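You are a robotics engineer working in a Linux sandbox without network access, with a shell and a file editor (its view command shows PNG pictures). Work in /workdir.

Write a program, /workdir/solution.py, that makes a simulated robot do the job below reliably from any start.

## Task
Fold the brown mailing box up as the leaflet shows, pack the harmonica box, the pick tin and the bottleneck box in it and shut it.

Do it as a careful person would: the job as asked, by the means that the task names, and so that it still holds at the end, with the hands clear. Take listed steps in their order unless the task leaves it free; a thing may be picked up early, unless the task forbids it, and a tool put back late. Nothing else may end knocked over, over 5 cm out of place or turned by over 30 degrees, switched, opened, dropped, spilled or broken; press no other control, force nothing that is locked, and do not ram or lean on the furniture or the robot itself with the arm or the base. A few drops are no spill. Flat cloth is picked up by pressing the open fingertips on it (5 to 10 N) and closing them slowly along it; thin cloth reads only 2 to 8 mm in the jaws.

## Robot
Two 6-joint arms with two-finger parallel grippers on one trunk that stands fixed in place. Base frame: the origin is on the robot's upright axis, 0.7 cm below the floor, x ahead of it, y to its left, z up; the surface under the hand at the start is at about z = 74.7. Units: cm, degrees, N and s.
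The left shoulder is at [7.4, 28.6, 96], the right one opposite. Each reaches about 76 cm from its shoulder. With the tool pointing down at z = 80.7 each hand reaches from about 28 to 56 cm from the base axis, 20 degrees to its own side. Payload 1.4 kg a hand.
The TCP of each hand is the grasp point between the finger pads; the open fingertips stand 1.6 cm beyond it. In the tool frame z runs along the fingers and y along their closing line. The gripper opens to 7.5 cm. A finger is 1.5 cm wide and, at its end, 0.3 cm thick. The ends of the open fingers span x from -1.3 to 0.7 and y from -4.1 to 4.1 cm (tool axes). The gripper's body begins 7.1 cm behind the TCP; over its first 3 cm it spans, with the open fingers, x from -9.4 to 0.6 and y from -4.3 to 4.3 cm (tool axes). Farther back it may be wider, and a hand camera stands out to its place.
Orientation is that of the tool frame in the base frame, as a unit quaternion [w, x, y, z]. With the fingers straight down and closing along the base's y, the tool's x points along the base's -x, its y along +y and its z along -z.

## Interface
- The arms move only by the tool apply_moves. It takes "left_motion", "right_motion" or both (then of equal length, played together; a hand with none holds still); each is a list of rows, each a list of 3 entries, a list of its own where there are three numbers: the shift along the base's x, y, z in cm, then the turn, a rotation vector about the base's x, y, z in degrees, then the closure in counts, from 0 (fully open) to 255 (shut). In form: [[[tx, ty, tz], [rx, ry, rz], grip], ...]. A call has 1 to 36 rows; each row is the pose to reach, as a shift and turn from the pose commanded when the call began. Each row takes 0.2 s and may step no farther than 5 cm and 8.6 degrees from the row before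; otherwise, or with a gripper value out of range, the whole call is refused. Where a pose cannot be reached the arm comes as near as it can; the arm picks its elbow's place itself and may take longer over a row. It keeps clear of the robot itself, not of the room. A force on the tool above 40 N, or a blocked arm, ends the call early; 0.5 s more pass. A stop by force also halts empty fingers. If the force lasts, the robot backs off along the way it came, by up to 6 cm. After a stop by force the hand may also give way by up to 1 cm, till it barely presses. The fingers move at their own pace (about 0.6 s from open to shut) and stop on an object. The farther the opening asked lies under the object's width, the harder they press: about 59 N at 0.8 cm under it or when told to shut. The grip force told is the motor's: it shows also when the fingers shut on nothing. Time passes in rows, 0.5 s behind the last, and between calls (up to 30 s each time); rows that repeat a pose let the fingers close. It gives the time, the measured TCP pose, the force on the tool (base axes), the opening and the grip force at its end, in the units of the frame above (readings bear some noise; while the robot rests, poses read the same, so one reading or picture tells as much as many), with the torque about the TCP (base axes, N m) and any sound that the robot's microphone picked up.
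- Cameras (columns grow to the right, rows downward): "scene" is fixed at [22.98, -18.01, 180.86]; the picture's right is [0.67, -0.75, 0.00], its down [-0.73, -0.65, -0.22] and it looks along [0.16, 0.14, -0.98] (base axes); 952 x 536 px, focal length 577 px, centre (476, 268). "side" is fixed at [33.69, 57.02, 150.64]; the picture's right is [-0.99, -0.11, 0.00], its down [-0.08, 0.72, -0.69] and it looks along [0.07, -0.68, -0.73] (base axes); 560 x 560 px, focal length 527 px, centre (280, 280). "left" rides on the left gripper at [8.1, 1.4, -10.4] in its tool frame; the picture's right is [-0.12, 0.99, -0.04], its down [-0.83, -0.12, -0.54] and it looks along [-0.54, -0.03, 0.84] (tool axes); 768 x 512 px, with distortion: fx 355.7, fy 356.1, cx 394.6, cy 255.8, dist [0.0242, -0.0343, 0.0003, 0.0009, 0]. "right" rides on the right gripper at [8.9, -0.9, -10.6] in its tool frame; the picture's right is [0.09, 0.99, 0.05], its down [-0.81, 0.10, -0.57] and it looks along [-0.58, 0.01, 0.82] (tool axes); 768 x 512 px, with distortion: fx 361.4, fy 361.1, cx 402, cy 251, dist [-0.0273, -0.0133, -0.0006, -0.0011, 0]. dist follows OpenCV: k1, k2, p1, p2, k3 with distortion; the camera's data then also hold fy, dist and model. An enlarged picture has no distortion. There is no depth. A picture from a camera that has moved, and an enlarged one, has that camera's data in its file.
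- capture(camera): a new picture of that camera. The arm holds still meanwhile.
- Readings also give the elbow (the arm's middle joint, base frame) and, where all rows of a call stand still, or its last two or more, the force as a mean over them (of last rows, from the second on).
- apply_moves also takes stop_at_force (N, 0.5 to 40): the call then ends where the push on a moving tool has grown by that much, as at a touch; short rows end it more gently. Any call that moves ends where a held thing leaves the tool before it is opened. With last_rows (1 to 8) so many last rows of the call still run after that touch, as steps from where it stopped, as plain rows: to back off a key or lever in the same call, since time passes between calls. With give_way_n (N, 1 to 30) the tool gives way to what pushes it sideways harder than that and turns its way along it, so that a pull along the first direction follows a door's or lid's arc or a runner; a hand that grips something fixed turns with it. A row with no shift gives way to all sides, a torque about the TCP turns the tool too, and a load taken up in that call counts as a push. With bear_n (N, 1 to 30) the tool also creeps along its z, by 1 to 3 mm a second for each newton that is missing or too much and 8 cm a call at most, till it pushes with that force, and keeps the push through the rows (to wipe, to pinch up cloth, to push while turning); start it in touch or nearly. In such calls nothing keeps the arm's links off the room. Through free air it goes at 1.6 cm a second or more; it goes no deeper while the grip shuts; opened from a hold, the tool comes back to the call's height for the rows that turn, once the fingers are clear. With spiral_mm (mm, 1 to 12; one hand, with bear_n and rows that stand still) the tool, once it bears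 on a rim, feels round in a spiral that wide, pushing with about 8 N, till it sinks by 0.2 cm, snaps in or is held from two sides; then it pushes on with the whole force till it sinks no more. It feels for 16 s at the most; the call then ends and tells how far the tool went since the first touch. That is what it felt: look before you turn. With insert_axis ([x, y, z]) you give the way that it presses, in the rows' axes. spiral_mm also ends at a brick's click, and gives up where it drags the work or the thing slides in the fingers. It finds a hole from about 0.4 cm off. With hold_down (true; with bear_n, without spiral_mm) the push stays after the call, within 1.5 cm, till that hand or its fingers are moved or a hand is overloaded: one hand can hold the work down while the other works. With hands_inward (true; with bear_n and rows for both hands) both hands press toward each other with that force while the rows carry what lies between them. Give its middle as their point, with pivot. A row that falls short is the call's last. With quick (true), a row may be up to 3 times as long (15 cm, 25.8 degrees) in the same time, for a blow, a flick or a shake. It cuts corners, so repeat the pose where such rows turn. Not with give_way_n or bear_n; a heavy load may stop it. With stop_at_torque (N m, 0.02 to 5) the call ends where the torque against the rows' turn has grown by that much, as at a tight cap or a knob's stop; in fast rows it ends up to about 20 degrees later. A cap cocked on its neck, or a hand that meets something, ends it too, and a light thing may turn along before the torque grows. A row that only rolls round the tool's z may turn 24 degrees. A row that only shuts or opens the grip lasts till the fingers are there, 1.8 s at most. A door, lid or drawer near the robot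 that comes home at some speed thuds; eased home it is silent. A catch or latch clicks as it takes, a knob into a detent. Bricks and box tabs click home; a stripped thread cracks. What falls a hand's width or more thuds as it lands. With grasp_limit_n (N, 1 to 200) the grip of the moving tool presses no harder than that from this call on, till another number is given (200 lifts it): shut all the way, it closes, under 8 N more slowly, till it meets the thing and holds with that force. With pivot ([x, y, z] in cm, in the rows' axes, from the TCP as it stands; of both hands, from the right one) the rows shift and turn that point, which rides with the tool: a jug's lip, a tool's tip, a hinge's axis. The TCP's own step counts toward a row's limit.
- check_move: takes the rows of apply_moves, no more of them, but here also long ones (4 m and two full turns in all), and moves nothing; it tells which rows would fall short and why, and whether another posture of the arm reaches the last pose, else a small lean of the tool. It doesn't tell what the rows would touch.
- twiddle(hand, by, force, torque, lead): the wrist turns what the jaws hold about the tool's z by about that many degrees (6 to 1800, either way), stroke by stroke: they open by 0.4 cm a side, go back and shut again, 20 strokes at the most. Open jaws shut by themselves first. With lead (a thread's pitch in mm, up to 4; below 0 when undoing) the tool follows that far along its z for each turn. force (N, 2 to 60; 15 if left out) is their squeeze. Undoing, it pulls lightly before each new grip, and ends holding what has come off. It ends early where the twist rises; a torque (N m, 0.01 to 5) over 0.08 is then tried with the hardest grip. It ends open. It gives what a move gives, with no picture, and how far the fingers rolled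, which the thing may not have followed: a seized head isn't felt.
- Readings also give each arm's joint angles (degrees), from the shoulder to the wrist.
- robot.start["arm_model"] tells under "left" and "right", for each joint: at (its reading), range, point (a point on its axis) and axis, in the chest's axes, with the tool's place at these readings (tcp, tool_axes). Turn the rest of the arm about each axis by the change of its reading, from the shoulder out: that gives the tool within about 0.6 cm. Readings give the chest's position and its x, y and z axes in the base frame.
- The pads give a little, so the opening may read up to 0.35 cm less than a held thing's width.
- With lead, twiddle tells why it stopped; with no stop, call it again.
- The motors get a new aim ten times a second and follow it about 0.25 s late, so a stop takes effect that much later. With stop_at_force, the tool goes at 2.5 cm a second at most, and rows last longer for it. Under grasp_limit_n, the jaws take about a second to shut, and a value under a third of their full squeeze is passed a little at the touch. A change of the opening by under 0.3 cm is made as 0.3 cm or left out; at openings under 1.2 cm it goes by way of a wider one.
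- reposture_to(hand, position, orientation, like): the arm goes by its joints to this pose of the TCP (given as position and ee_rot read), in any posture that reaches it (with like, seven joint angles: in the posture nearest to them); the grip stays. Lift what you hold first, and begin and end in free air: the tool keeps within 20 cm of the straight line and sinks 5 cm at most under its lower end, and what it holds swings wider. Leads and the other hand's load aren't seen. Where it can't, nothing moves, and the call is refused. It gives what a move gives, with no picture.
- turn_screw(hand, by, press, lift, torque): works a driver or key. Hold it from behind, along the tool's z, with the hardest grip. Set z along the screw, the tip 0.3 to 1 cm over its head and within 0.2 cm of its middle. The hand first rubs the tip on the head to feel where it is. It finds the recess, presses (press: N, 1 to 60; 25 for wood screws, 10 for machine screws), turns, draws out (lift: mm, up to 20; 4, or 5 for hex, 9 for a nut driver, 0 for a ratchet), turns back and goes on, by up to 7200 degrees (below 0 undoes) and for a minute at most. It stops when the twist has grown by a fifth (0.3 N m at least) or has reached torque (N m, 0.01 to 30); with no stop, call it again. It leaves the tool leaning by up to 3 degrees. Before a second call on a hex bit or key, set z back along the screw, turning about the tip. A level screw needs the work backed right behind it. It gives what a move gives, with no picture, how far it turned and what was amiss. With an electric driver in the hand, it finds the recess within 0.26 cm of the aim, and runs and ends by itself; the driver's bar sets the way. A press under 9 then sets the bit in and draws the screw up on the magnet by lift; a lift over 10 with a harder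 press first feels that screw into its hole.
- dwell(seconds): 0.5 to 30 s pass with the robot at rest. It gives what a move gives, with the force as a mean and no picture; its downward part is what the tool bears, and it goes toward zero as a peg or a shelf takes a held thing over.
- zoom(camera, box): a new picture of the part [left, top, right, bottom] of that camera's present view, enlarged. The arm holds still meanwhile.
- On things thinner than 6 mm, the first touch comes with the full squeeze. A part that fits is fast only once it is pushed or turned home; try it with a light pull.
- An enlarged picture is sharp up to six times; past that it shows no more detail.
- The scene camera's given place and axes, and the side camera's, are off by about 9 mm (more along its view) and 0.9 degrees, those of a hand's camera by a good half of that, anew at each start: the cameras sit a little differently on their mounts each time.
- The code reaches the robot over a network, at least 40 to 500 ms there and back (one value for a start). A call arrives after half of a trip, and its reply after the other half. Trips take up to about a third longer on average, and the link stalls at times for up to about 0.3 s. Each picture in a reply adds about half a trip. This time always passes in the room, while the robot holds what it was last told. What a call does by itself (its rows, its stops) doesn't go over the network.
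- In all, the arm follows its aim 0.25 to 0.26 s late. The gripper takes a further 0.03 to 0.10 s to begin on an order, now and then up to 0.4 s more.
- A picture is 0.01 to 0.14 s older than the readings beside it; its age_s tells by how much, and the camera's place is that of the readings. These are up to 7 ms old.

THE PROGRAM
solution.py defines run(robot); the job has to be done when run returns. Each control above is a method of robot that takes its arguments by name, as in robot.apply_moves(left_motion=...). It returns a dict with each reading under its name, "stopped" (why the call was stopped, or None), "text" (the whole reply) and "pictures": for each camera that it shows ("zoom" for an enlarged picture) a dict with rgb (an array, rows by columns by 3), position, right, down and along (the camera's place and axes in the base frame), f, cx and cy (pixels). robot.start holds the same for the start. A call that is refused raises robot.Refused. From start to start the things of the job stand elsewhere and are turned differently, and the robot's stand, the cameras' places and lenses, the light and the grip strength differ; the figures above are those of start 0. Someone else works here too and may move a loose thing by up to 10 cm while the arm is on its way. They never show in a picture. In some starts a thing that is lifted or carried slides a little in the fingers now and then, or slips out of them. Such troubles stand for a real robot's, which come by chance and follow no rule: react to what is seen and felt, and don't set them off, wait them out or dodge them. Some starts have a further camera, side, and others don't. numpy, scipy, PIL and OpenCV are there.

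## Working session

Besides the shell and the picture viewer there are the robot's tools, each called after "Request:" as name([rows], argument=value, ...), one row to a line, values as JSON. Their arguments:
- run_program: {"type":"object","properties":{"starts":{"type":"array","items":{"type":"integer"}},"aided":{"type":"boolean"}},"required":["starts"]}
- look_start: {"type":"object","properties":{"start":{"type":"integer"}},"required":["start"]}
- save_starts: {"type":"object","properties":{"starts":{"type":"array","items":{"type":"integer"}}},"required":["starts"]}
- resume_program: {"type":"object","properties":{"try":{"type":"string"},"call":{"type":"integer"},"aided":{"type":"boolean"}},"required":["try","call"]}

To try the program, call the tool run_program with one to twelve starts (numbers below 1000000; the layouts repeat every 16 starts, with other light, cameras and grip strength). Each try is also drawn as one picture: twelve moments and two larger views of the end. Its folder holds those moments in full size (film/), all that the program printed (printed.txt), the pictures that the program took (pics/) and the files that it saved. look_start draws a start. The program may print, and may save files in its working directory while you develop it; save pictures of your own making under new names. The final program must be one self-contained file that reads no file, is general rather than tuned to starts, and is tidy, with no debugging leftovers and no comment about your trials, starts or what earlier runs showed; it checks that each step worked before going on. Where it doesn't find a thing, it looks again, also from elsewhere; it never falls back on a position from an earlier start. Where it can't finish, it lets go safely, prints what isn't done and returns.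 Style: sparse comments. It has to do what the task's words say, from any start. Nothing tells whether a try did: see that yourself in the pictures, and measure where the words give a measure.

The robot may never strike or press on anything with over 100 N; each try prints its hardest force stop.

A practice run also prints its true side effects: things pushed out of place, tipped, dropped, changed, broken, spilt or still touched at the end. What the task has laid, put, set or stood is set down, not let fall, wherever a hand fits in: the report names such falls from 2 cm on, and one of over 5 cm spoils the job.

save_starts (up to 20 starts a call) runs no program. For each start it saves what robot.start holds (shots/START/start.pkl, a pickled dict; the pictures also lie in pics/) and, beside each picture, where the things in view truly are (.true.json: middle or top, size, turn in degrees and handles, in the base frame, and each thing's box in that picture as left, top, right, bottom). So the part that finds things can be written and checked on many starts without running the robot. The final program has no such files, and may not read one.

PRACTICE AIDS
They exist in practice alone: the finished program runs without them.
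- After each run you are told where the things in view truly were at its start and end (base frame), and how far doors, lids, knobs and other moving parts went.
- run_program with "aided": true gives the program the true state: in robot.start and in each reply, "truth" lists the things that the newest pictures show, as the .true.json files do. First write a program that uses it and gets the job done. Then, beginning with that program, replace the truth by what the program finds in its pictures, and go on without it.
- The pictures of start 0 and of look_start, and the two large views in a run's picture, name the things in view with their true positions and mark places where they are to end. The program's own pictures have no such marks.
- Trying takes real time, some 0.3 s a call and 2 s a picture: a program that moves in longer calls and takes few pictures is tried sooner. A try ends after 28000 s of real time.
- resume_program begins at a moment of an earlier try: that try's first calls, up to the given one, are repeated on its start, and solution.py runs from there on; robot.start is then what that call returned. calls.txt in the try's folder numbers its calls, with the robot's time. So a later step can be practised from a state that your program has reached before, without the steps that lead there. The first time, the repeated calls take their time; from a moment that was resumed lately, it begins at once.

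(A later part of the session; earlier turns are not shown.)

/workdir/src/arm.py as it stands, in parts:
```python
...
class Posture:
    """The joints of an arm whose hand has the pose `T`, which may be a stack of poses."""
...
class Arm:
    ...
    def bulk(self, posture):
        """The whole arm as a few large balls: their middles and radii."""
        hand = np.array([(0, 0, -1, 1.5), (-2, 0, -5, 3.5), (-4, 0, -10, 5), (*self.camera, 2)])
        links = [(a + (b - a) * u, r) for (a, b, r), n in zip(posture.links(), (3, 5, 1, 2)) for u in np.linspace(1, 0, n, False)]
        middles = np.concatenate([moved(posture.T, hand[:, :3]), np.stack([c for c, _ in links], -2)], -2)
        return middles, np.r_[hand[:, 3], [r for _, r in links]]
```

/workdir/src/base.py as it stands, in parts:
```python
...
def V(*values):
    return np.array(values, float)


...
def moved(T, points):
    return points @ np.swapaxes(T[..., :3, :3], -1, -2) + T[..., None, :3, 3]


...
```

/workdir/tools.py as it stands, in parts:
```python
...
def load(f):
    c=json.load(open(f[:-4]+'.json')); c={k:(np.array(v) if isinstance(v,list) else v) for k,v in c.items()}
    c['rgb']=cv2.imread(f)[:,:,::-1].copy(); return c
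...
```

```bash
cd /workdir && cat src/job.py src/devrig.py exp/common.py exp/e10.py mk.py
```

```text
# ---------------------------------------------------------------- folding

WALL = 5.11
KEPT = 0.57


class Work:
    """A hand set for a stroke."""

    def __init__(self, rig, stroke, arm, grip):
        self.rig, self.stroke, self.arm, self.grip = rig, stroke, arm, grip

    @property
    def base(self):
        return self.rig.box.T @ self.stroke.base

    def at(self, T):
        return self.base @ T @ self.grip

    @property
    def now(self):
        return inv(self.base) @ self.arm.pose @ inv(self.grip)

    def push(self, out, up, lever=(0, 0, 0)):
        R = self.base[:3, :3]
        return force(R @ V(0, out, -up), R @ lever)

    def move(self, path, **options):
        return self.rig.move(self.arm, [(None if w[0] is None else self.at(w[0]), *w[1:]) for w in path], **options)

    def go(self, T=None, opening=None, push=None, **options):
        return self.move([(T, opening, push)], **options)

    def leave(self, opening):
        self.go(None, opening, NO_PUSH)
        self.rig.go(self.arm, self.arm.aim @ shifted(z=-self.stroke.back_off), step=2)


class Folder(Planner):
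    def begin(self, stroke):
        """Brings a hand before its work, and the other onto the blank if the stroke needs that."""
        score, arm, grip, hold = self.choose(stroke, self.box)
        if arm is None:
            raise Trouble('no hand reaches')
        work, first = Work(self, stroke, arm, grip), stroke.stages[0]
        self.travel(arm, work.at(first.T) @ shifted(z=-stroke.back_off), first.opening)
        if stroke.steadied:
            self.steady(self.other(arm), hold)
        else:
            self.park(self.other(arm))
        self.look(arm.name)
        self.home_in(arm, work.at(first.T) @ shifted(z=-stroke.back_off))
        return work

    def review(self, arm, expected, slid=0.7, doubt=6):
        """Looks what a stroke has done; it may also have left the creases as they were."""
        before = {name: self.box[name] for name in expected}
        self.belief.loosen(['x', 'y'], slid)
        self.belief.loosen(['yaw'], 3 * slid)
        for name, angle in expected.items():
            self.belief.expect(name, angle, max(doubt, abs(angle - before[name]) / 3))
        for camera in self.fixed:
            self.look(camera, [before, expected], self.box.at(0, 5, 2), 56)
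        self.look(arm.name)

    def break_crease(self, name):
        """One fingertip pins the floor while the other catches the flap's edge, and the hand rolls over the first."""
        def rolled(angle, width, inner=-1.4):
            return spot(inner, HALF_CARD, angle) @ shifted(y=width / 2)

        def pinned(angle, width):
            return work.push(0, -26, -lean(angle)[:3, 1] * width / 2)
        opening = WALL + 2.1
        work = self.begin(Stroke(self.box.crease(name), [Stage(rolled(-5, opening), opening), Stage(rolled(30, 6), 6, {name: 38})],
                                 grips(range(-6, 7, 2), (-15, -7, 0, 7, 15), lambda x, t: abs(x) / 50 + abs(t) / 40), [name], 2.0))
        work.move([(rolled(-5, opening),), (None, None, pinned(-5, opening))], step=1)
        inner = work.now[1, 3] - work.arm.opening / 2
        width = WALL - inner
        work.go(rolled(-5, width, inner), WALL - 0.7, rest=2, grasp_limit_n=13)
        work.move([(rolled(a, width - a / 60, inner), None, pinned(a, width)) for a in steps(-2, 30, 5)], rest=2)
        work.leave(FULL_OPENING)
        self.review(work.arm, {name: 12})

    def stand_up(self, name):
        """Shuts the jaws on a raised flap while the hand climbs with its edge."""
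        start = self.box[name]
        edge, bite = WALL * cosd(start), WALL * sind(start) - 0.1
        down = spot(edge + 0.7, 0, -3) @ shifted(y=-3.5)
        work = self.begin(Stroke(self.box.crease(name), [Stage(down, 7), Stage(spot(0, WALL - bite), 6, {name: 90})],
                                 grips(range(-6, 7, 2), range(-30, 31, 10), lambda x, t: abs(x) / 50 + abs(t) / 80), [name], bite + 1.5))
        work.move([(down, None, work.push(0, -3)), (spot(edge - 2.5, 0, -3), 5)], step=1)
        work.go(spot(edge - 1.5, 0.5), 0, rest=2, grasp_limit_n=55)
        work.move([(spot(WALL * cosd(a) - (bite * cosd(a) + 0.3) / sind(a) / 2, WALL * sind(a) - bite), None, NO_PUSH)
                   for a in steps(max(start, 40), 90, 15)], step=1, rest=8)
        work.go(spot(1, WALL - bite), 6)
        work.leave(6)
        self.review(work.arm, {name: 46}, 1.5)

    def take_wall(self, work):
        work.go(work.stroke.stages[0].T, step=1.5)
        work.go(on_flap(88, 1.8), 0, grasp_limit_n=55, rest=4)

    def wall_stage(self, name):
        edge = WALL * cosd(self.box[name])
        return Stage(spot(edge / 2, 1.6), abs(edge) + 3)

    def overbend(self, name):
        """Bends a wall well past upright, so that it springs back to about upright."""
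        for angle in (145, 135, 125, 115):
            stroke = Stroke(self.box.crease(name), [self.wall_stage(name)] + [Stage(on_flap(a, 2.2), 0.3, {name: a}) for a in (110, angle)],
                            grips(range(-6, 7, 2), range(-30, 31, 10), lambda x, t: abs(x) / 50 + abs(t) / 80), [name], 5)
            if self.choose(stroke, self.box)[0] > 0.2:
                break
        work = self.begin(stroke)
        self.take_wall(work)
        work.move([(on_flap(a, 2.2),) for a in steps(90, angle, 7)])
        self.call('dwell', seconds=8)
        work.move([(on_flap(a, 2.2),) for a in steps(angle, 90, 7)])
        work.leave(5)
        self.review(work.arm, {name: KEPT * angle})

    def carry(self, goal):
        """Takes the box by a side wall and slides it to the pose `goal`."""
        floor = inv(self.box.T) @ goal
        strokes = [Stroke(self.box.crease(side), [self.wall_stage(side), Stage(on_flap(88, 1.8), 4, {}, floor)],
                          grips(range(-6, 7, 3), range(-40, 41, 10), lambda x, t: abs(x) / 50 + abs(t) / 80), [side], 5)
                   for side in ('side+', 'side-') if self.box[side] > 38]
        work = self.begin(max(strokes, key=lambda s: self.choose(s, self.box)[0]))
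        self.take_wall(work)
        target = goal @ work.stroke.base @ on_flap(88, 2.0) @ work.grip
        self.go(work.arm, target, step=1.5, turn=3)
        for key, value in zip(STATE, (*goal[:3, 3], self.box['yaw'] + rotvec(floor[:3, :3])[2])):
            self.belief.x[KEYS.index(key)] = value
        work.leave(5)
        self.review(work.arm, {}, 1.5)

    def fold_ear(self, name, angle):
        side, start = PANELS[name].parent, self.box[name]
        state = {side: min(self.box[side], 84)}
        base = self.box.but(state).crease(name)
        up = np.sign(base[2, 0])
        stages = [Stage(on_flap(a, 4.3), 3.5 if a == start else 0.3, {name: a, **state}) for a in np.linspace(start, angle, 7)]
        work = self.begin(Stroke(base, stages, grips([11.6 * up], up * np.arange(-135, -44, 15), lambda x, t: abs(abs(t) - 90) / 150),
                                 [name], 4, True))
        work.go(stages[0].T, step=1.5)
        work.go(None, 0, grasp_limit_n=20)
        work.move([(on_flap(a, 4.3),) for a in steps(start, angle, 7)])
        self.call('dwell', seconds=5)
        work.move([(on_flap(a, 4.3),) for a in steps(angle, KEPT * angle, 7)])
        work.leave(3)
        self.review(work.arm, {name: KEPT * angle}, 0.3)

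    def rock(self, name, angle):
        """Holds a side wall and rocks the box over a crease, which the table then bends."""
        hinge = PANELS[name].crease

        def floor(a):
            return hinge @ lean(-a) @ inv(hinge)
        strokes = [Stroke(self.box.crease(side), [self.wall_stage(side)] + [Stage(on_flap(88, 1.8), 0.3, {name: a}, floor(a))
                                                  for a in np.linspace(angle / 3, angle, 3)],
                          grips(range(-6, 7, 3), range(-45, 46, 9), lambda x, t: 0), [side], 5.5) for side in ('side+', 'side-')]
        work = self.begin(max(strokes, key=lambda s: self.choose(s, self.box)[0]))
        base = work.stroke.base
        self.take_wall(work)
        held = on_flap(88, -work.now[2, 3])
        path = [(inv(base) @ floor(a) @ base @ held, None, work.push(0, -4)) for a in steps(0, angle, 5)]
        work.move(path)
        self.call('dwell', seconds=4)
        work.move(path[::-1])
        work.leave(5)
        self.review(work.arm, {name: 0.45 * angle}, 1.5)

    def roll_front(self):
        """The back of a finger lifts the front wall and tips the inner wall over the ears; the jaws press it home."""
        box = self.box
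        base = box.crease('front')

        def stage(front, roll, tilt, bite, opening):
            angles = {'front': front, 'top': roll / 2, 'inner': roll / 2}
            edge = inv(base) @ box.but(angles).frames(np.eye(4))['inner'] @ V(0, -19.8, 0, 1)
            along = max(front + roll, 104 + tilt)
            tip = spot(edge[1] - bite * cosd(along), -edge[2] - bite * sind(along), tilt)
            return Stage(tip @ shifted(y=opening / 2 + 0.2 * cosd(roll)), opening, angles)
        front, roll = box['front'], box['top'] + box['inner']
        rise = [stage(a, roll, (a - 90) * 0.5 - 10, 2.0, 0) for a in steps(front, 90, 12)]
        over = [stage(90, a, np.interp(a, [0, 60], [-10, 0]), np.interp(a, [0, 135], [2.0, 1.1]),
                      np.interp(a, [0, 60, 105, 135], [0, 6, 6, 3.8])) for a in steps(roll + 10, 135, 12)]
        start = Stage(shifted(y=1.2) @ rise[0].T, 0, rise[0].angles)
        shut = Stage(spot(-0.33, 1.8), 1, dict(front=90, top=90, inner=90))
        work = self.begin(Stroke(base, [start] + rise[1::2] + over[::2] + [shut],
                                 grips((-1.5, 0, 1.5), range(-40, 41, 10), lambda x, t: abs(x) / 20 + abs(t) / 100),
                                 ['front', 'top', 'inner'], 4, True))
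        work.go(start.T)
        work.move([(s.T, 0, work.push(-3 * sind(s.angles['front']), 3 * cosd(s.angles['front']))) for s in rise], step=1.2)
        for s in over:
            a = 90 + 2 * s.angles['top']
            work.go(s.T, s.opening, work.push(-6 * sind(a), 6 * cosd(a)), step=1.2)
        self.snap()
        work.go(spot(-1, 2.2), 2.5, work.push(0, -2), grasp_limit_n=25)
        work.go(shut.T, 0, NO_PUSH, rest=5)
        self.snap()
        work.leave(4)
        self.review(work.arm, shut.angles, 0.5)


import pickle, time, base64, zlib
np.set_printoptions(suppress=True, precision=2, linewidth=220)
TR={'left side':'side-','right side':'side+','left front ear':'front ear-','right front ear':'front ear+','left back ear':'back ear-','right back ear':'back ear+','front wall':'front','wall top':'top','inner wall':'inner','back wall':'back','lid':'lid','left lid wing':'wing-','right lid wing':'wing+','lid flap':'flap'}
AB={'side-':'S-','side+':'S+','front ear-':'FE-','front ear+':'FE+','back ear-':'BE-','back ear+':'BE+','front':'F','top':'T','inner':'I','back':'B','lid':'L','wing-':'W-','wing+':'W+','flap':'FL'}
def truebox(T):
    b=T['base']; B=Box(x=b['centre'][0],y=b['centre'][1],z=(b['centre'][2]+sum(b['foot_top_z']))/3-0.15,yaw=b['yaw'])
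    for k,v in TR.items():
        if k in T: B[v]=T[k]['now']
    return B
def draw(view,box,col=(0,255,0),im=None,r=20):
    if im is None: im=view.rgb[:,:,::-1].copy()
    k,P,*_=box.edges(view.p); UV=view.project(P)
    for kk,uv,ok in zip(k,UV,view.shows(UV)):
        if ok: cv2.circle(im,(int(uv[0]*16),int(uv[1]*16)),r,col if not EDGE_CREASE[kk] else (255,128,0),-1,cv2.LINE_AA,4)
    return im
SAVED=None
class Dev:
    verbose=False
    def __init__(self, robot):
        self.truth={}; self.n=0; self.shots=[]; self.t=0; self.tag=''; self.fresh=set()
        if SAVED is None:
            super().__init__(robot)
        else:
            d=pickle.loads(zlib.decompress(base64.b64decode(SAVED)))
            def make(cls,v):
                o=cls.__new__(cls); o.__dict__.update(v); return o
            self.robot=robot; self.belief=make(Belief,d.pop('belief'))
            self.left,self.right=self.arms=[make(Arm,a) for a in d.pop('arms')]
            self.fixed={k:make(View,v) for k,v in d.pop('fixed').items()}
            self.__dict__.update(d)
            for a in self.arms:
                a.error=self.belief.x[self.belief.part[a.name+' arm']]
        self.take(robot.start)
    def mark(self,name):
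        self.call('dwell',seconds=0.5)
        d={k:v for k,v in self.__dict__.items() if k not in('robot','left','right','shots','last_view','reply')}
        d['belief']=self.belief.__dict__; d['arms']=[a.__dict__ for a in self.arms]
        d['fixed']={k:{a:b for a,b in v.__dict__.items() if a not in('rgb','tones','free')} for k,v in self.fixed.items()}
        open('mark_%s.txt'%name,'w').write(base64.b64encode(zlib.compress(pickle.dumps(d))).decode())
        self.log('MARK',name,self.n)
    def log(self,*a):
        with open('log.txt','a') as f: print(*a,file=f)
    def take(self,r):
        self.t=r.get('t',self.t); self.reply=r; self.fresh=set()
        for t in r.get('truth') or []:
            k=t['name'].replace('brown mailing box','').strip() or 'base'; self.truth[k]=t; self.fresh.add(TR.get(k,k))
    def call(self,control,**kw):
        self.n+=1
        r=super().call(control,**kw); self.take(r)
        if control not in('zoom','capture','check_move'):
            extra=[l for l in r['text'].split('\n') if not re.match(r'(t:|left_|right_|chest|left joints|right joints)',l)]
            if extra: self.log('   !! [%d]'%self.n,r['stopped'],extra)
        return r
    def play(self,arm,rows,options):
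        ok=super().play(arm,rows,options); r=self.reply
        with open('moves.pkl','ab') as f: pickle.dump(dict(n=self.n,ok=ok,side=arm.side,sent=arm.sent,rows=rows,read=arm.reading,F=r[arm.name+'_contact_force'],Fm=arm.force,M=r[arm.name+'_moment'],tag=self.tag,w=arm.opening),f)
        if self.verbose: self.state('')
        return ok
    def keep(self,view,cam,box=None):
        name='v%04d'%self.n
        cv2.imwrite(name+'.jpg',view.rgb[:,:,::-1] if box is None else draw(view,box),[1,85])
        self.shots.append(dict(n=self.n,cam=cam,tag=self.tag))
        pickle.dump(self.shots,open('shots.pkl','wb'))
    def look(self,camera,*a,**kw):
        before=(self.belief.x.copy(),self.belief.C.astype(np.float64))
        fit=super().look(camera,*a,**kw)
        v=self.last_view
        self.keep(v,camera,self.box)
        d={a:b for a,b in v.__dict__.items() if a not in('rgb','tones','free')}
        pickle.dump(dict(view=d,rgb=cv2.imencode('.jpg',v.rgb,[1,97,cv2.IMWRITE_JPEG_SAMPLING_FACTOR,0x111111])[1],free=cv2.imencode('.png',v.free)[1],before=before,truth=self.truth,fresh=self.fresh,a=a,kw=kw,cam=camera,tag=self.tag),open('f%04d.pkl'%self.n,'wb'))
        if fit.support<0.5 or not fit.good: self.state('%s sup %.2f%s'%(camera[0],fit.support,'' if fit.good else ' BAD'))
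        return fit
    def snap(self,tag=None,cam='scene',size=36,at=(0,0,3)):
        if tag is not None: self.tag=tag
        v=self.view(cam,*((self.box.at(*at),size) if cam in('scene','side') else ()))
        self.keep(v,cam); self.state('snap')
    def state(self,note=''):
        b=self.box; s=''
        if 'base' in self.truth:
            T=truebox(self.truth); tl=self.truth['base']['tilt']
            s='box %.1f %.1f %.0f%s (%+.1f %+.1f %+.1f %+.0f) '%(T['x'],T['y'],T['yaw'],' TILT%d'%tl if tl else '',b['x']-T['x'],b['y']-T['y'],b['z']-T['z'],wrap(b['yaw']-T['yaw']))
            s+=' '.join('%s=%.0f%s%s'%(AB[k],T[k],'' if k in self.fresh else '?','(%.0f)'%b[k] if abs(b[k]-T[k])>3 and note[1:5]==' sup' else '') for k in AB if abs(T[k])>0.6 or abs(b[k])>3)
        else:
            s='est %.1f %.1f %.2f %.0f '%(b['x'],b['y'],b['z'],b['yaw'])+' '.join('%s=%.0f'%(AB[k],b[k]) for k in AB if abs(b[k])>2)
        f=lambda v,d:'['+' '.join('%.*f'%(d,x) for x in v)+']'
        self.log('[%d] %s %s:'%(self.n,self.tag,note),s,*['| %s%s F%s w%.1f'%(a.name[0].upper(),f((inv(b.T)@a.pose)[:3,3],1),f(a.force@b.T[:3,:3],0),a.opening) for a in self.arms if norm(a.tip-b.at(0,7,0))<30 and a.tip[2]<b['z']+20])
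    def adopt(self,keys=None,doubt=1.0):
        T=truebox(self.truth)
        for k in keys or [k for k in NAMES[1:] if k in self.fresh]: self.belief.expect(k,T[k],doubt)
class G(Dev,Folder):
    def clear_of_things(self,balls): return 9+0*balls[0][...,0,0]
    def choose(self,stroke,box):
        t=time.time(); r=super().choose(stroke,box)
        self.log('  choose %.2f'%r[0],r[1] and '%s x%.0f t%.0f'%(r[1].name,r[2][0,3],atand(r[2][0,2],r[2][2,2])),'' if r[3] is None else (r[3][:2,3],r[3][:3,2]),'%.1fs'%(time.time()-t))
        return r
    def review(self,*a,**k):
        v=self.verbose; self.verbose=False
        super().review(*a,**k); self.verbose=v; self.state('R sup')
        T=truebox(self.truth); b=self.box
        bad=[k for k in KEYS if (k in self.fresh or k in STATE) and abs(wrap(T[k]-b[k]))>(1 if k in 'xyz' else 5)]
        if bad: self.log('  ADOPT',bad); self.adopt(bad,0.3)
    def travel(self,*a,**k):
        v=self.verbose; self.verbose=False
        super().travel(*a,**k); self.verbose=v
    def home_in(self,*a,**k):
        v=self.verbose; self.verbose=False
        super().home_in(*a,**k); self.verbose=v
def boot(g):
    T=truebox(g.truth); L,R=g.arms
    for k,d in (('x',.05),('y',.05),('z',.05),('yaw',.5)): g.belief.expect(k,T[k],d)
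    b=g.box; c=b.at(0,3,0)
    for a in (R,L):
        g.park(g.other(a))
        head=unit((c-V(6,30*a.side,0))*[1,1,0])
        for i,(t,yaw,h) in enumerate(((0.3,0,12),(0.3,60,9),(0.7,-50,6))):
            P=pose(c+EZ*h,frame(head*t-EZ,rot(EZ,yaw)@-head))
            while Posture(a.side,P).margin()<6: P=pose(-head)@P
            g.travel(a,P,7.5 if i==0 else 0); g.tag='cal'
            if i<2: g.sight_fingers(a) or g.log('no fingers')
            g.look(a.name)
    for cam in g.fixed: g.look(cam,centre=c,size=56)
    g.mark('boot')
def run(robot):
    g=G(robot)
    if STAGE is None: boot(g)
    try: job(g)
    except Trouble as e: g.log('TROUBLE',e)
def job(g):
    home=lambda: pose((35,7,g.box['z']),rot(EZ,170))
    if STAGE in (None,'boot'):
      for n in ('side+','side-'):
        g.tag='break'; g.verbose=True
        for _ in range(2):
            if g.box[n]<7: g.break_crease(n)
        if g.box[n]<7: return
        g.tag='stand'; g.verbose=False
        for _ in range(2):
            if g.box[n]<38: g.stand_up(n)
        g.tag='over'; g.overbend(n)
        g.tag='carry'
        if norm((g.box.T-home())[:3,3])>2: g.carry(home())
      g.mark('sides')
    if STAGE in (None,'boot','sides'):
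      for n in ('front ear+','front ear-','back ear+','back ear-'):
        g.tag=n; g.fold_ear(n,155)
      g.mark('ears')
    g.verbose=True
    if STAGE in (None,'boot','sides','ears'):
      g.tag='rock'; g.rock('front',55); g.mark('rocked')
    g.tag='roll'; g.roll_front(); g.mark('rolled')
import sys,glob,os,re,py_compile
args=sys.argv[1:]; mark=None
if '-m' in args:
    i=args.index('-m'); mark=args[i+1]; del args[i:i+2]
parts=['base','model','arm','view','belief','rig']+[p for p in ('plan','find','job') if os.path.exists(f'/workdir/src/{p}.py')]+['devrig']
s=''.join(open(f'/workdir/src/{p}.py').read() for p in parts)
if mark:
    run,name=mark.split(':'); d=glob.glob(f'/workdir/runs/{run}*')[0]
    s+='SAVED=%r\nSTAGE=%r\n'%(open(f'{d}/mark_{name}.txt').read(),name)
    print(d,re.search(r'MARK %s (\d+)'%name,open(d+'/log.txt').read()).group(0))
else: s+='STAGE=None\n'
for a in args: s+=open(a).read() if os.path.exists(a) else a+'\n'
open('/workdir/solution.py','w').write(s); py_compile.compile('/workdir/solution.py',doraise=True)
```

```bash
cd /workdir && cat src/view.py src/belief.py dev.py lg py mv.py tools.py; ls runs tmp | head -100
```

```text
# ---------------------------------------------------------------- pictures

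class View:
    """A picture with its camera. `shift` (turn in degrees about `pivot`, then cm) corrects the camera's place."""

    def __init__(self, pic):
        self.rgb = np.asarray(pic['rgb'])
        self.h, self.w = self.rgb.shape[:2]
        u, _, vt = np.linalg.svd(np.column_stack([pic['right'], pic['down'], pic['along']]))
        self.R0, self.p0 = u @ vt, V(*pic['position'])
        self.f = V(pic['f'], pic.get('fy') or pic['f'])
        self.c = V(pic['cx'], pic['cy']) - 0.5
        self.dist = np.zeros(5) if pic.get('dist') is None else V(*pic['dist'])
        self.pivot = self.p0
        self.free = np.ones((self.h, self.w), np.uint8)
        self.place(np.zeros(6))
        log = np.log(cv2.GaussianBlur(self.rgb.astype(np.float32), (0, 0), 0.7) + 12)
        self.tones = log @ np.float32([[1 / 3, 1.4, 0.5], [1 / 3, -1.4, 0.5], [1 / 3, 0, -1.0]])

    def place(self, shift):
        self.shift = shift
        turn = from_rotvec(shift[:3])
        self.R, self.p = turn @ self.R0, self.pivot + turn @ (self.p0 - self.pivot) + shift[3:]

    def project(self, P):
        d = (np.asarray(P, float) - self.p) @ self.R
        z = np.maximum(d[..., 2], 0.05)
        x, y = d[..., 0] / z, d[..., 1] / z
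        k1, k2, p1, p2, k3 = self.dist
        r = np.minimum(x * x + y * y, 1.1 * ((self.c / self.f) ** 2).sum())
        s = 1 + r * (k1 + r * (k2 + r * k3))
        xc, yc = np.clip(x, -2, 2), np.clip(y, -2, 2)
        return self.c + self.f * np.stack([x * s + 2 * p1 * xc * yc + p2 * (r + 2 * xc * xc),
                                           y * s + 2 * p2 * xc * yc + p1 * (r + 2 * yc * yc)], -1)

    def rays(self, uv):
        xy = cv2.undistortPoints(((np.reshape(uv, (-1, 1, 2)) - self.c) / self.f), np.eye(3), self.dist)[:, 0]
        d = np.column_stack([xy, np.ones(len(xy))]) @ self.R.T
        return d / np.linalg.norm(d, axis=1)[:, None]

    def on_level(self, uv, z):
        d = self.rays(uv)
        return self.p + d * ((z - self.p[2]) / d[:, 2:])

    def sample(self, image, uv):
        uv = uv.astype(np.float32)
        return cv2.remap(image, uv[..., 0], uv[..., 1], cv2.INTER_LINEAR, borderMode=cv2.BORDER_REPLICATE)

    def hide(self, points, margin=0.0):
        depth = (points - self.p) @ self.R[:, 2]
        if depth.max() > 1.5:
            hull = cv2.convexHull(np.clip(self.project(points[depth > 1]), -5000, 5000).astype(np.int32))
            cv2.fillConvexPoly(self.free, hull, 0)
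            cv2.polylines(self.free, [hull], True, 0, int(min(2 * margin * self.f[0] / depth.max() + 3, 400)))

    def shows(self, uv):
        u, v = np.rint(np.clip(uv[..., 0], 0, self.w - 1)).astype(int), np.rint(np.clip(uv[..., 1], 0, self.h - 1)).astype(int)
        return (u > 2) & (u < self.w - 3) & (v > 2) & (v < self.h - 3) & (self.free[v, u] > 0)


class EdgeLines:
    """For each border sample of the box in a view: the picture's edges near it, and how it moves with the unknowns."""

    def __init__(self, view, box, basis, width):
        k, P, along, out, face = box.edges(view.p)
        uv = view.project(P)
        D = np.stack([view.project(P + 0.01 * e) - uv for e in np.eye(3)], -1) / 0.01
        t = np.einsum('nij,nj->ni', D, along)
        scale = view.f[0] / np.maximum((P - view.p) @ view.R[:, 2], 1)
        keep = view.shows(uv) & (np.linalg.norm(t, axis=1) > 0.2 * scale) & ((P - view.p) @ view.R[:, 2] > 2)
        k, P, out, face, uv, D, t, scale = (a[keep] for a in (k, P, out, face, uv, D, t, scale))
        self.k, self.uv = k, uv
        self.weight = np.minimum(np.linalg.norm(t, axis=1) / scale, 1) * np.where(EDGE_CREASE[k] > 0, 0.4, 1.0)
        t = t / np.linalg.norm(t, axis=1)[:, None]
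        n = t[:, ::-1] * [1, -1]
        n = n * np.where(np.einsum('ni,nij,nj->n', n, D, out) < 0, -1, 1)[:, None]
        self.n = n
        g = np.einsum('ni,nij->nj', n, D)
        self.J = np.hstack([np.einsum('nj,njk->nk', g, box.jacobian(k, P)),
                            -np.radians(np.cross(P - view.pivot - view.shift[3:], g)), -g]) @ basis
        self.sigma = np.hypot(0.6, scale * np.where(EDGE_CREASE[k] > 0, 0.09, 0.04))
        self.spread = np.linalg.norm(self.J, axis=1) * width
        self.at, self.strength = np.zeros((len(k), 6)), np.zeros((len(k), 6))
        if not len(k):
            return
        reach = int(np.clip(np.max(2.5 * self.spread + 3 * self.sigma), 8, 90))
        steps = np.arange(-reach - 3, reach + 4)
        grid = uv[:, None] + steps[None, :, None] * n[:, None]
        side = (np.clip(0.12 * scale, 1, 2.5)[:, None] * t)[:, None]
        profile = sum(view.sample(view.tones, grid + j * side) for j in range(-2, 3)) / 5
        step = (profile[:, 4:] + profile[:, 3:-1] - profile[:, 1:-3] - profile[:, :-4]) / 2
        size = np.linalg.norm(step, axis=2)
        cut_shows = (EDGE_CREASE[k] == 0) & (-2 * HALF_CARD * (g * face).sum(1) > 1.0)
        size[cut_shows[:, None] & (step[:, :, 0] > 0)] *= 0.15
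        a, b, c = size[:, :-2], size[:, 1:-1], size[:, 2:]
        peak = (b >= a) & (b > c) & view.shows(grid[:, 3:-3])
        floor = 0.03 + 2 * np.percentile(size, 35, axis=1)[:, None]
        strength = np.where(peak, b ** 3 / (b ** 3 + floor ** 3), 0)
        at = steps[3:-3] + np.clip(0.5 * (a - c) / np.minimum(a - 2 * b + c, -1e-6), -0.5, 0.5)
        rank = strength * np.exp(-0.5 * (at / (2 * self.spread + 4 * self.sigma)[:, None]) ** 2)
        best = np.argsort(-rank, 1)[:, :6]
        self.at, self.strength = np.take_along_axis(at, best, 1), np.take_along_axis(strength, best, 1)


CLUTTER = 0.12


def settle(lines, x, x0, blurs):
    """Robust least squares on edge candidates, from blurred to sharp; unknowns are in units of their doubt."""
    J, at, strength, sigma, weight = lines.J, lines.at, lines.strength, lines.sigma, lines.weight
    for blur in blurs:
        s = np.hypot(sigma, blur)
        r = at - (J @ x)[:, None]
        like = strength * np.exp(-0.5 * (r / s[:, None]) ** 2)
        share = like / (like.sum(1) + CLUTTER)[:, None] * (0.35 * weight / s ** 2)[:, None]
        H = (J * share.sum(1)[:, None]).T @ J + np.eye(len(x))
        x = x + np.linalg.solve(H, J.T @ (share * r).sum(1) - (x - x0))
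    like = (strength * np.exp(-0.5 * ((at - (J @ x)[:, None]) / s[:, None]) ** 2)).max(1)
    return x, H, like, 0.35 * weight @ np.log(1 + like / CLUTTER) - 0.5 * (x - x0) @ (x - x0)


class Fit:
    """Fits the box and the camera's shift to a view's edges; they are `mean` + `basis` @ x, with x of spread 1."""

    def __init__(self, view, mean, basis, start=None, tries=12):
        rng = np.random.default_rng(0)
        self.x = np.zeros(basis.shape[1]) if start is None else start
        stages = [(1.0, tries), (0.5, tries // 2), (0.2, tries // 4), (0.05, 1), (0.0, 1)]
        for width, starts in stages[0 if start is None else 2:]:
            self.put(view, mean + basis @ self.x)
            lines = EdgeLines(view, self.box, basis, width)
            blurs = [lines.spread * b for b in (0.7, 0.5, 0.35, 0.35, 0.25, 0.18, 0.12, 0.08, 0.05, 0.05)]
            runs = [settle(lines, rng.normal(size=len(self.x)) * width * 0.8 * (j > 1), -self.x,
                           blurs[(0, 5, 2)[min(j, 2)]:]) for j in range(max(starts, 1))]
            step, self.H, like, self.score = max(runs, key=lambda r: r[3])
            self.x = self.x + step
        self.put(view, mean + basis @ self.x)
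        cut, panel = lines.weight * (EDGE_CREASE[lines.k] == 0), EDGE_PANEL[lines.k]
        self.support = float(cut @ like / (cut.sum() + 1e-6))
        self.seen = dict(zip(NAMES, np.bincount(panel, cut, len(NAMES))))
        self.found = dict(zip(NAMES, np.bincount(panel, cut * like, len(NAMES))))

    def put(self, view, values):
        self.box = Box(zip(KEYS, values))
        view.place(values[len(KEYS):])


class Belief:
    """A Kalman estimate of the box, of both arms' errors and of where the cameras truly sit."""

    def __init__(self):
        mount, stand = np.r_[[0.4] * 3, [0.4] * 3], np.r_[[1.0] * 3, [0.9] * 3]
        parts = {'box': (0, np.full(len(KEYS), 0.1)), 'left arm': (ARM_ERROR, ARM_DOUBT), 'right arm': (ARM_ERROR, ARM_DOUBT),
                 'left': (0, mount), 'right': (0, mount), 'scene': (0, stand), 'side': (0, stand)}
        ends = np.cumsum([len(doubt) for _, doubt in parts.values()])
        self.part = {name: slice(end - len(parts[name][1]), end) for name, end in zip(parts, ends)}
        self.x = np.concatenate([mean + 0 * doubt for mean, doubt in parts.values()])
        self.C = np.diag(np.concatenate([doubt for _, doubt in parts.values()]) ** 2)

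    @property
    def box(self):
        return Box(zip(KEYS, self.x))

    def doubt(self, key):
        return np.sqrt(self.C.diagonal()[KEYS.index(key)])

    def expect(self, key, value, doubt):
        i = KEYS.index(key)
        self.C[i, :] = self.C[:, i] = 0
        self.x[i], self.C[i, i] = value, doubt ** 2

    def loosen(self, keys, doubt):
        for i in map(KEYS.index, keys):
            self.C[i, i] += doubt ** 2

    def measure(self, A, values, noise):
        gain = self.C @ A.T @ np.linalg.inv(A @ self.C @ A.T + noise ** 2 * np.eye(len(A)))
        self.x += gain @ (values - A @ self.x)
        self.C -= gain @ A @ self.C

    def prior(self, view):
        """Mean and basis of the box and the view's shift, and how the whole estimate follows them."""
        M = np.vstack([np.eye(len(self.x))[self.part['box']], view.terms])
        cov = M @ self.C @ M.T
        cov[-6:, -6:] += view.scatter
        basis = np.linalg.cholesky(cov + 1e-8 * np.eye(len(cov)))
        return M @ self.x, basis, np.linalg.solve(basis, M @ self.C).T

    def absorb(self, view, guesses=(), least=0.35):
        """Takes in a view of the box; `guesses` are other states to start the search from."""
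        mean, basis, follow = self.prior(view)
        fits = [Fit(view, mean, basis)]
        for guess in guesses:
            rows = [KEYS.index(k) for k in guess]
            start = np.linalg.lstsq(basis[rows], V(*guess.values()) - mean[rows], rcond=None)[0]
            fits.append(Fit(view, mean, basis, start))
        fit = max(fits, key=lambda f: f.score)
        fit.good = fit.support > least and sum(fit.found.values()) > 15
        if fit.good:
            self.x += follow @ fit.x
            self.C -= follow @ (np.eye(len(mean)) - np.linalg.inv(fit.H)) @ follow.T
        view.place((mean + basis @ fit.x * fit.good)[len(KEYS):])
        return fit
import sys,os; sys.path.insert(0,'/workdir')
from tools import *
for f in ['base','model','arm','view','belief','rig','plan','find','job','devrig']:
    if os.path.exists(f'/workdir/src/{f}.py'): exec(compile(open(f'/workdir/src/{f}.py').read(),f'/workdir/src/{f}.py','exec'))
#!/bin/bash
cd /workdir; if [ -n "$1" ]; then d=$(ls -d runs/$1* | head -1); else d=$(ls -dt runs/* | head -1); fi; echo $d; sed -E '/ sup/! s/box [^)]*\)//' $d/log.txt
#!/bin/bash
cd /workdir; OMP_NUM_THREADS=1 OPENBLAS_NUM_THREADS=1 PYTHONPATH=/workdir:$PYTHONPATH python3 "$@"
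from dev import *
run=lastrun() if len(sys.argv)<4 else glob.glob('runs/'+sys.argv[3]+'*')[0]
f=open(run+'/moves.pkl','rb'); M=[]
while True:
    try: M.append(pickle.load(f))
    except EOFError: break
for m in M:
    if int(sys.argv[1])<=m['n']<=int(sys.argv[2]):
        W=m['rows'][-1][0]; q=Posture(m['side'],m['read']).q
        print(m['n'],m['tag'],len(m['rows']),'w%.2f/%.1f'%(m['w'],m['rows'][-1][1]),m['read'][:3,3],'miss',(m['read']-W)[:3,3],np.round(rotvec((m['read']@inv(W))[:3,:3]),1),'F',np.round(m['Fm']),'q',np.round(q))
import numpy as np, cv2, json, glob, pickle, sys, os
def lastrun(k=1): return sorted(glob.glob('/workdir/runs/*'),key=lambda f:(int(os.path.basename(f).split('_')[0]),os.path.getmtime(f)))[-k]
def load(f):
    c=json.load(open(f[:-4]+'.json')); c={k:(np.array(v) if isinstance(v,list) else v) for k,v in c.items()}
    c['rgb']=cv2.imread(f)[:,:,::-1].copy(); return c
_c={}
def pic(run,n):
    if run not in _c:
        fs=sorted([f for f in glob.glob(f'{run}/pics/*.png') if not os.path.basename(f).startswith('000_')],key=lambda f:int(os.path.basename(f).split('_')[0]))
        S=pickle.load(open(run+'/shots.pkl','rb')); _c[run]=dict(zip([s['n'] for s in S],fs[-len(S):]))
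    return load(_c[run][n])
def proj(c,P):
    d=np.asarray(P,float)-c['position']; z=d@c['along']; x=d@c['right']/z; y=d@c['down']/z
    if 'dist' in c:
        k1,k2,p1,p2,k3=c['dist']; r=x*x+y*y; s=1+k1*r+k2*r*r+k3*r**3
        x,y=x*s+2*p1*x*y+p2*(r+2*x*x),y*s+p1*(r+2*y*y)+2*p2*x*y
    return np.stack([c['cx']+c['f']*x,c['cy']+c.get('fy',c['f'])*y],-1)
def sheet(ims,cols,h,out,labels=None):
    T=[]
    for i,im in enumerate(ims):
        im=cv2.resize(im,(int(im.shape[1]*h/im.shape[0]),h),interpolation=cv2.INTER_AREA)
        if labels: 
            cv2.putText(im,labels[i],(3,16),0,0.55,(0,0,0),3); cv2.putText(im,labels[i],(3,16),0,0.55,(255,255,255),1)
        T.append(im)
    rows=[np.hstack(T[i:i+cols]) for i in range(0,len(T),cols)]
    W=max(r.shape[1] for r in rows)
    cv2.imwrite(out,np.vstack([np.pad(r,((0,2),(0,W-r.shape[1]),(0,0))) for r in rows]))
if __name__=='__main__':
    import argparse
    a=argparse.ArgumentParser(); a.add_argument('-r',default=None); a.add_argument('-t',default=''); a.add_argument('-c',type=int,default=4); a.add_argument('-H',type=int,default=330); a.add_argument('-n',default=None); a.add_argument('-g',type=float,default=1.0)
    a=a.parse_args(); run=lastrun() if a.r is None else (lastrun(int(a.r)) if a.r.isdigit() and len(a.r)<3 else glob.glob(f'/workdir/runs/{a.r}*')[0])
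    import re
    S=pickle.load(open(run+'/shots.pkl','rb')); ims=[];lab=[]
    for s in S:
        if not re.search(a.t,s['tag']): continue
        if a.n and not eval(a.n,{'n':s['n']}): continue
        im=cv2.imread(run+'/v%04d.jpg'%s['n'])
        if s['cam']=='scene' and not s['tag'].startswith('full'): im=im[:,178:774]
        if a.g!=1: im=(255*(im/255.)**a.g).astype(np.uint8)
        ims.append(im.copy()); lab.append(f"{s['n']} {s['tag']}")
    sheet(ims,a.c,a.H,'/workdir/tmp/v.png',lab); print(run,len(ims))
runs:
002_start5
004_start1
005_start4
006_start4
007_start10
007_start13
007_start4
008_start4
009_start4
010_start4
011_start4
012_start4
013_start4
014_start4
015_start4
016_start4
017_start4
018_start1
018_start2
018_start4
019_start4
020_start14
021_start14
022_start14
023_start14
024_start14
025_start14
026_start14
027_start14
028_start10
029_start10
030_start10
031_start10

tmp:
a.py
cal.pkl
cal.py
cal2.py
cm.py
cm2.py
cm3.py
cm4.py
geo.py
hf.pkl
rect.png
rect.py
rect2.py
sc0.png
sc1.png
sc2.png
sc3.png
t.py
tips.py
top.py
v.png
z0.png
z1.png
```

View /workdir/start0/pics/000_side.png

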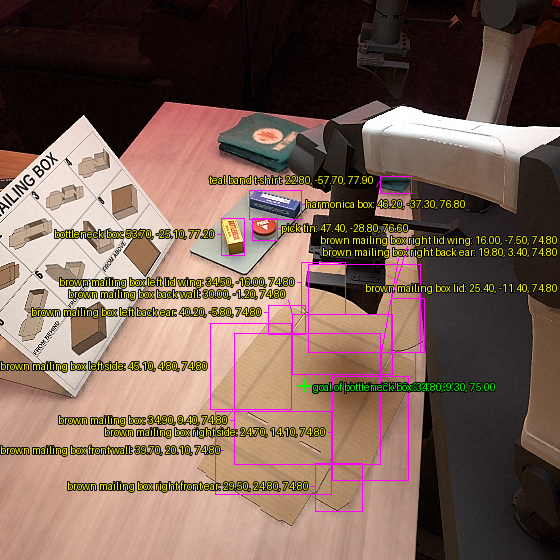

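View /workdir/start0/pics/000_scene.png

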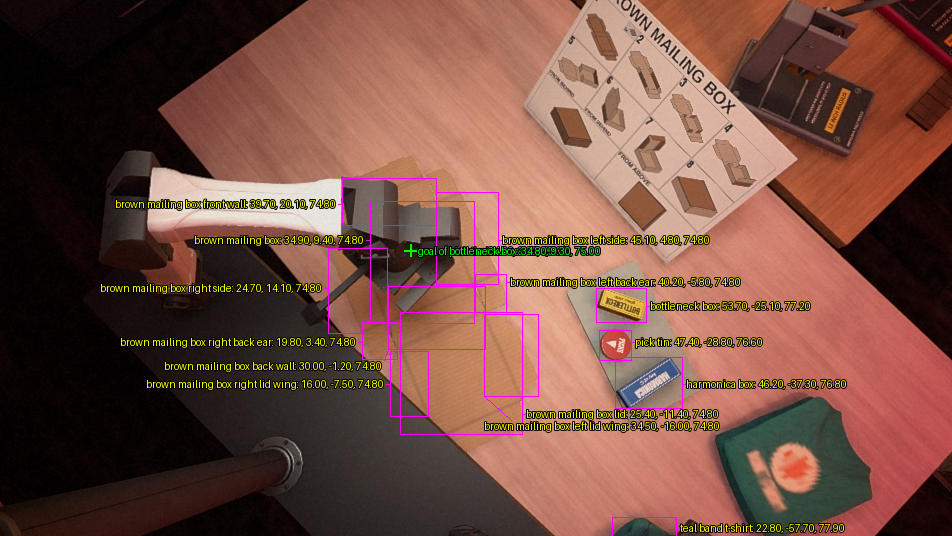

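```bash
cd /workdir && cat tmp/cm3.py; echo ------; cat tmp/cm4.py; echo -----; cat exp/e11.py; ./lg 030 | tail -20
```

```text
from dev import *
from scipy.optimize import least_squares
H,F=pickle.load(open('tmp/hf.pkl','rb')); cam=V(8.35,1.4,-12)
def balls(P,p):
    hand=np.array([(p[0],0,p[1]),(p[2],0,p[3]),(p[4],0,p[5]),(p[6],p[7],p[8])])
    _,s,e,k,w,_=P.points
    return np.concatenate([moved(P.T,hand),np.stack([w,w-7*P.axes[4],k,k+(e-k)*.2,k+(e-k)*.4],-2)],-2),np.r_[p[9:17],p[16]]
def dist(P,p):
    B,r=balls(P,p)
    d=np.abs(B-V(0,0,p[17]))-V(14,p[18],p[19]); sh=norm(np.maximum(d,0),axis=-1)+np.minimum(d.max(-1),0)
    seat=norm(np.maximum(np.abs(np.abs(B)-V(p[20],30,p[21]))-V(0,0,p[22]),0),axis=-1)-p[23]
    col=norm(B[...,:2],axis=-1)-p[24]
    return np.stack([sh,seat,col])-r
PH,PF=Posture(1,H),Posture(1,F)
best=None
for it in range(12):
    p0=V(0,-1,-2,-5,-4,-10,8.3,1.4,-12,4,6,8,4,5,4,5,5, 86,37,4, 6,90,4,6, 6)+np.random.default_rng(it).normal(size=25)*(it>0)*1.5
    f=lambda p:np.r_[dist(PH,p).min((0,2)),np.minimum(dist(PF,p).min((0,2)),0),0.02*(p-p0)]
    s=least_squares(f,p0,loss='soft_l1',f_scale=0.5,max_nfev=60)
    if best is None or s.cost<best.cost: best=s
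p=best.x; print(p); print(np.percentile(best.fun[:len(H)],[0,2,10,50,90,98,100]))
d=dist(PH,p); print(collections.Counter(np.unravel_index(d[:,i].argmin(),(3,9)) for i in range(len(H))).most_common().__repr__().replace('np.int64',''))
------
from dev import *
H,F=pickle.load(open('tmp/hf.pkl','rb'))
im=np.full((700,1500,3),255,np.uint8)
for j,pt in enumerate([(8.6,1.2,-13),(-4,0,-9),(0,0,0)]):
    for S,ring in ((H,-1),(F,1)):
        B=moved(S,np.array([pt],float))[:,0]
        for b in B:
            col=(0,0,255) if b[1]>36 else (0,160,0) if b[1]>22 else (255,0,0)
            cv2.circle(im,(int(j*500+b[0]*7),int((112-b[2])*7)),2,col,ring)
            if 78<b[2]<90: cv2.circle(im,(int(j*500+(b[1]+28)*5.5),int(690-b[0]*7)),2,col,ring)
    for x in (0,10,20,30): cv2.line(im,(j*500+x*7,0),(j*500+x*7,330),(200,200,200)); cv2.line(im,(j*500,690-x*7),(j*500+480,690-x*7),(200,200,200))
    for z in (70,80,90,100): cv2.line(im,(j*500,(112-z)*7),(j*500+300,(112-z)*7),(200,200,200))
cv2.imwrite('tmp/v.png',im)
-----
def run(robot):
    g=G(robot); L,R=g.arms; g.belief.expect('z',74.9,1); g.belief.expect('x',90,1)
    rng=np.random.default_rng(5)
    g.park(R); g.travel(L,pose((38,15,88),rot(EZ,-25)@DOWN),7.5)
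    q0=Posture(1,L.sent).q
    def row(T): return [((T - L.sent) @ V(*-TIP, 1))[:3].tolist(), rotvec((T @ inv(L.sent))[:3, :3]).tolist(),0]
    D=[]; t0=time.time()
    while len(D)<700 and time.time()-t0<400:
        Rm=rot(EZ,rng.uniform(0,360))@rot(EX,rng.uniform(0,65))@rot(EZ,rng.uniform(0,360))@DOWN
        p=V(44,rng.uniform(-25,55),rng.uniform(67,85) if rng.random()<0.8 else rng.uniform(85,100))
        T=np.array([pose(p-EX*k,Rm) for k in np.arange(0,40,0.6)]); P=Posture(1,T); m=P.margin()
        B,r=L.bulk(P); sh=np.delete(norm(np.maximum(np.abs(B - SHELF_MIDDLE) - SHELF_HALF, 0), axis=-1)-r,[4,5,6],-1).min(-1)
        ok=np.flatnonzero((m>3)&(sh<11))
        if len(ok)<8 or sh[ok[0]]<7 or sh[ok].min()>1.5: continue
        T=T[ok[0]:ok[0]+29]; q1=P.q[ok[0]]
        T=np.concatenate([hand_pose(1,np.linspace(q0,q1,9)[1:-1]),T])
        try: r=robot.check_move(left_motion=[row(t) for t in T])
        except robot.Refused as e: g.log('refused',e); continue
        D.append(dict(T=T,text=r['text'],cam=L.camera))
    pickle.dump(D,open('cm.pkl','wb')); g.log(len(D),time.time()-t0); [g.log(d['text'][:400]) for d in D[:3]]
runs/030_start10
  choose 1.00 left x0 t0  0.0s
   !! [29] None ["left hand out of reach, approached as far as the arm can: row 6 (row 6: the arm would meet the robot's body; short by 0.6 cm and 1.0 degrees)"]
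[29] break :   | L[11.3 0.1 -0.0] F[-2 1 17] w7.1
[30] break :   | L[11.8 0.1 -0.1] F[-2 2 16] w5.7
   !! [31] None ["left hand out of reach, approached as far as the arm can: row 3 (row 3: the arm would meet the robot's body; short by 1.3 cm and 3.0 degrees)"]
[31] break :   | L[11.9 0.0 -0.4] F[3 1 25] w4.9
[32] break :   | L[13.1 -0.0 -0.3] F[5 3 28] w7.5
[33] break :   | L[13.2 -0.0 0.1] F[-4 3 2] w7.5
[36] break R sup: box 38.2 14.3 165 (-0.0 -0.0 +0.0 -0)  | L[12.7 -0.0 0.1] F[-4 3 2] w7.5
  choose 1.00 left x0 t0  0.0s
[38] break l sup 0.33 BAD: box 37.7 14.8 166 (+0.5 -0.5 +0.0 -1)  | L[13.2 -0.2 0.0] F[1 1 3] w7.2
   !! [41] None ["left hand out of reach, approached as far as the arm can: row 5 (row 5: the arm would meet the robot's body; short by 0.9 cm and 0.0 degrees)"]
[41] break :   | L[13.3 -0.4 0.1] F[2 4 23] w7.1
[42] break :   | L[12.5 -0.4 -0.2] F[3 3 18] w5.5
   !! [43] None ["left hand out of reach, approached as far as the arm can: row 3 (row 3: the arm would meet the robot's body; short by 0.3 cm and 1.0 degrees)"]
[43] break :   | L[12.6 -0.4 -0.4] F[7 3 28] w5.1
[44] break :   | L[13.6 -0.5 -0.4] F[8 3 32] w7.4
[45] break :   | L[13.8 -0.4 0.0] F[-3 3 4] w7.5
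[48] break R sup: box 37.6 14.8 166 (-0.0 -0.0 +0.0 -0)  | L[13.0 -0.3 0.0] F[-3 3 4] w7.5
```

```bash
cd /workdir && cat > tmp/cm5.py <<'E'
from dev import *
from scipy.optimize import least_squares
H,F=pickle.load(open('tmp/hf.pkl','rb')); cam=V(8.35,1.4,-12)
class A: camera=cam
PH,PF=Posture(1,H),Posture(1,F)
BH,r0=Arm.bulk(A,PH); BF,_=Arm.bulk(A,PF)
print(len(H),len(F),r0)
def dist(B,p):
    d=np.abs(B-V(0,0,p[0]))-V(p[1],p[2],p[3]); sh=norm(np.maximum(d,0),axis=-1)+np.minimum(d.max(-1),0)
    seat=norm(np.maximum(np.abs(np.abs(B)-V(6,30,p[4]))-V(0,0,p[5]),0),axis=-1)-p[6]
    return np.delete(np.minimum(sh,seat)-np.r_[p[7:11],r0[4:]+p[11]],[4,5,6],-1)
best=None
for it in range(12):
    p0=V(82.5,15,41,1.3,90,4,5,4,6,8,4,1)
    f=lambda p:np.r_[dist(BH,p).min(1),np.minimum(dist(BF,p).min(1),0),0.05*(p-p0)]
    s=least_squares(f,p0+np.random.default_rng(it).normal(size=12)*(it>0)*1.5,loss='soft_l1',f_scale=0.5,max_nfev=60)
    if best is None or s.cost<best.cost: best=s
p=best.x; print(p); print(np.percentile(best.fun[:len(H)],[0,2,10,50,90,98,100]))
print(collections.Counter(dist(BH,p).argmin(1).tolist()))
E
./py tmp/cm5.py
```

```text
641 46 [1.5 3.5 5.  2.  4.5 4.5 4.5 4.  4.  4.  4.  4.  3.8 3.4 3.4]
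[82.56 20.29 46.04  5.21 95.53  1.92 10.38 -0.82  1.26  2.77 -1.72 -3.87]
[-3.6  -2.17 -1.34  0.04  1.06  1.79  3.83]
Counter({2: 202, 3: 166, 1: 136, 0: 81, 9: 33, 4: 20, 5: 3})
```

```bash
cd /workdir && cat > tmp/cm5.py <<'E'
from dev import *
from scipy.optimize import least_squares
H,F=pickle.load(open('tmp/hf.pkl','rb')); cam=V(8.35,1.4,-12)
PH,PF=Posture(1,H),Posture(1,F)
def dist(P,p):
    hand=np.array([(p[0],0,p[1]),(p[2],0,p[3]),cam])
    B=np.concatenate([moved(P.T,hand),np.stack(P.points[3:5],-2)],-2)
    sh=norm(np.maximum(np.abs(B-V(0,0,p[9]))-V(14,p[10],p[11]),0),axis=-1)
    seat=norm(np.maximum(np.abs(np.abs(B)-V(6,30,p[12]))-V(0,0,p[13]),0),axis=-1)-p[14]
    return np.minimum(sh,seat)-p[4:9]
best=None
for it in range(22):
    p0=V(-1.7,-3.1,-4,-7.7,7.2,9.2,4.2,7.3,5.7,82.5,41,1.3,90,5,3.2)
    f=lambda p:np.r_[dist(PH,p).min(1),np.minimum(dist(PF,p).min(1),0),0.2*(p-p0)]
    s=least_squares(f,p0+np.random.default_rng(it).normal(size=15)*(it>0)*1.,loss='soft_l1',f_scale=0.5,max_nfev=60)
    if best is None or s.cost<best.cost: best=s
p=best.x; print(p); print(np.percentile(best.fun[:len(H)],[0,2,10,50,90,98,100]))
print(collections.Counter(dist(PH,p).argmin(1).tolist()))
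E
./py tmp/cm5.py
```

```text
[-1.87 -2.69 -3.81 -7.22  7.38  9.48  4.75  8.01  6.05 81.72 40.87  0.79 91.41  6.41  3.51]
[-4.42 -2.08 -1.24  0.05  0.91  1.4   2.33]
Counter({1: 242, 2: 188, 0: 156, 3: 31, 4: 24})
```

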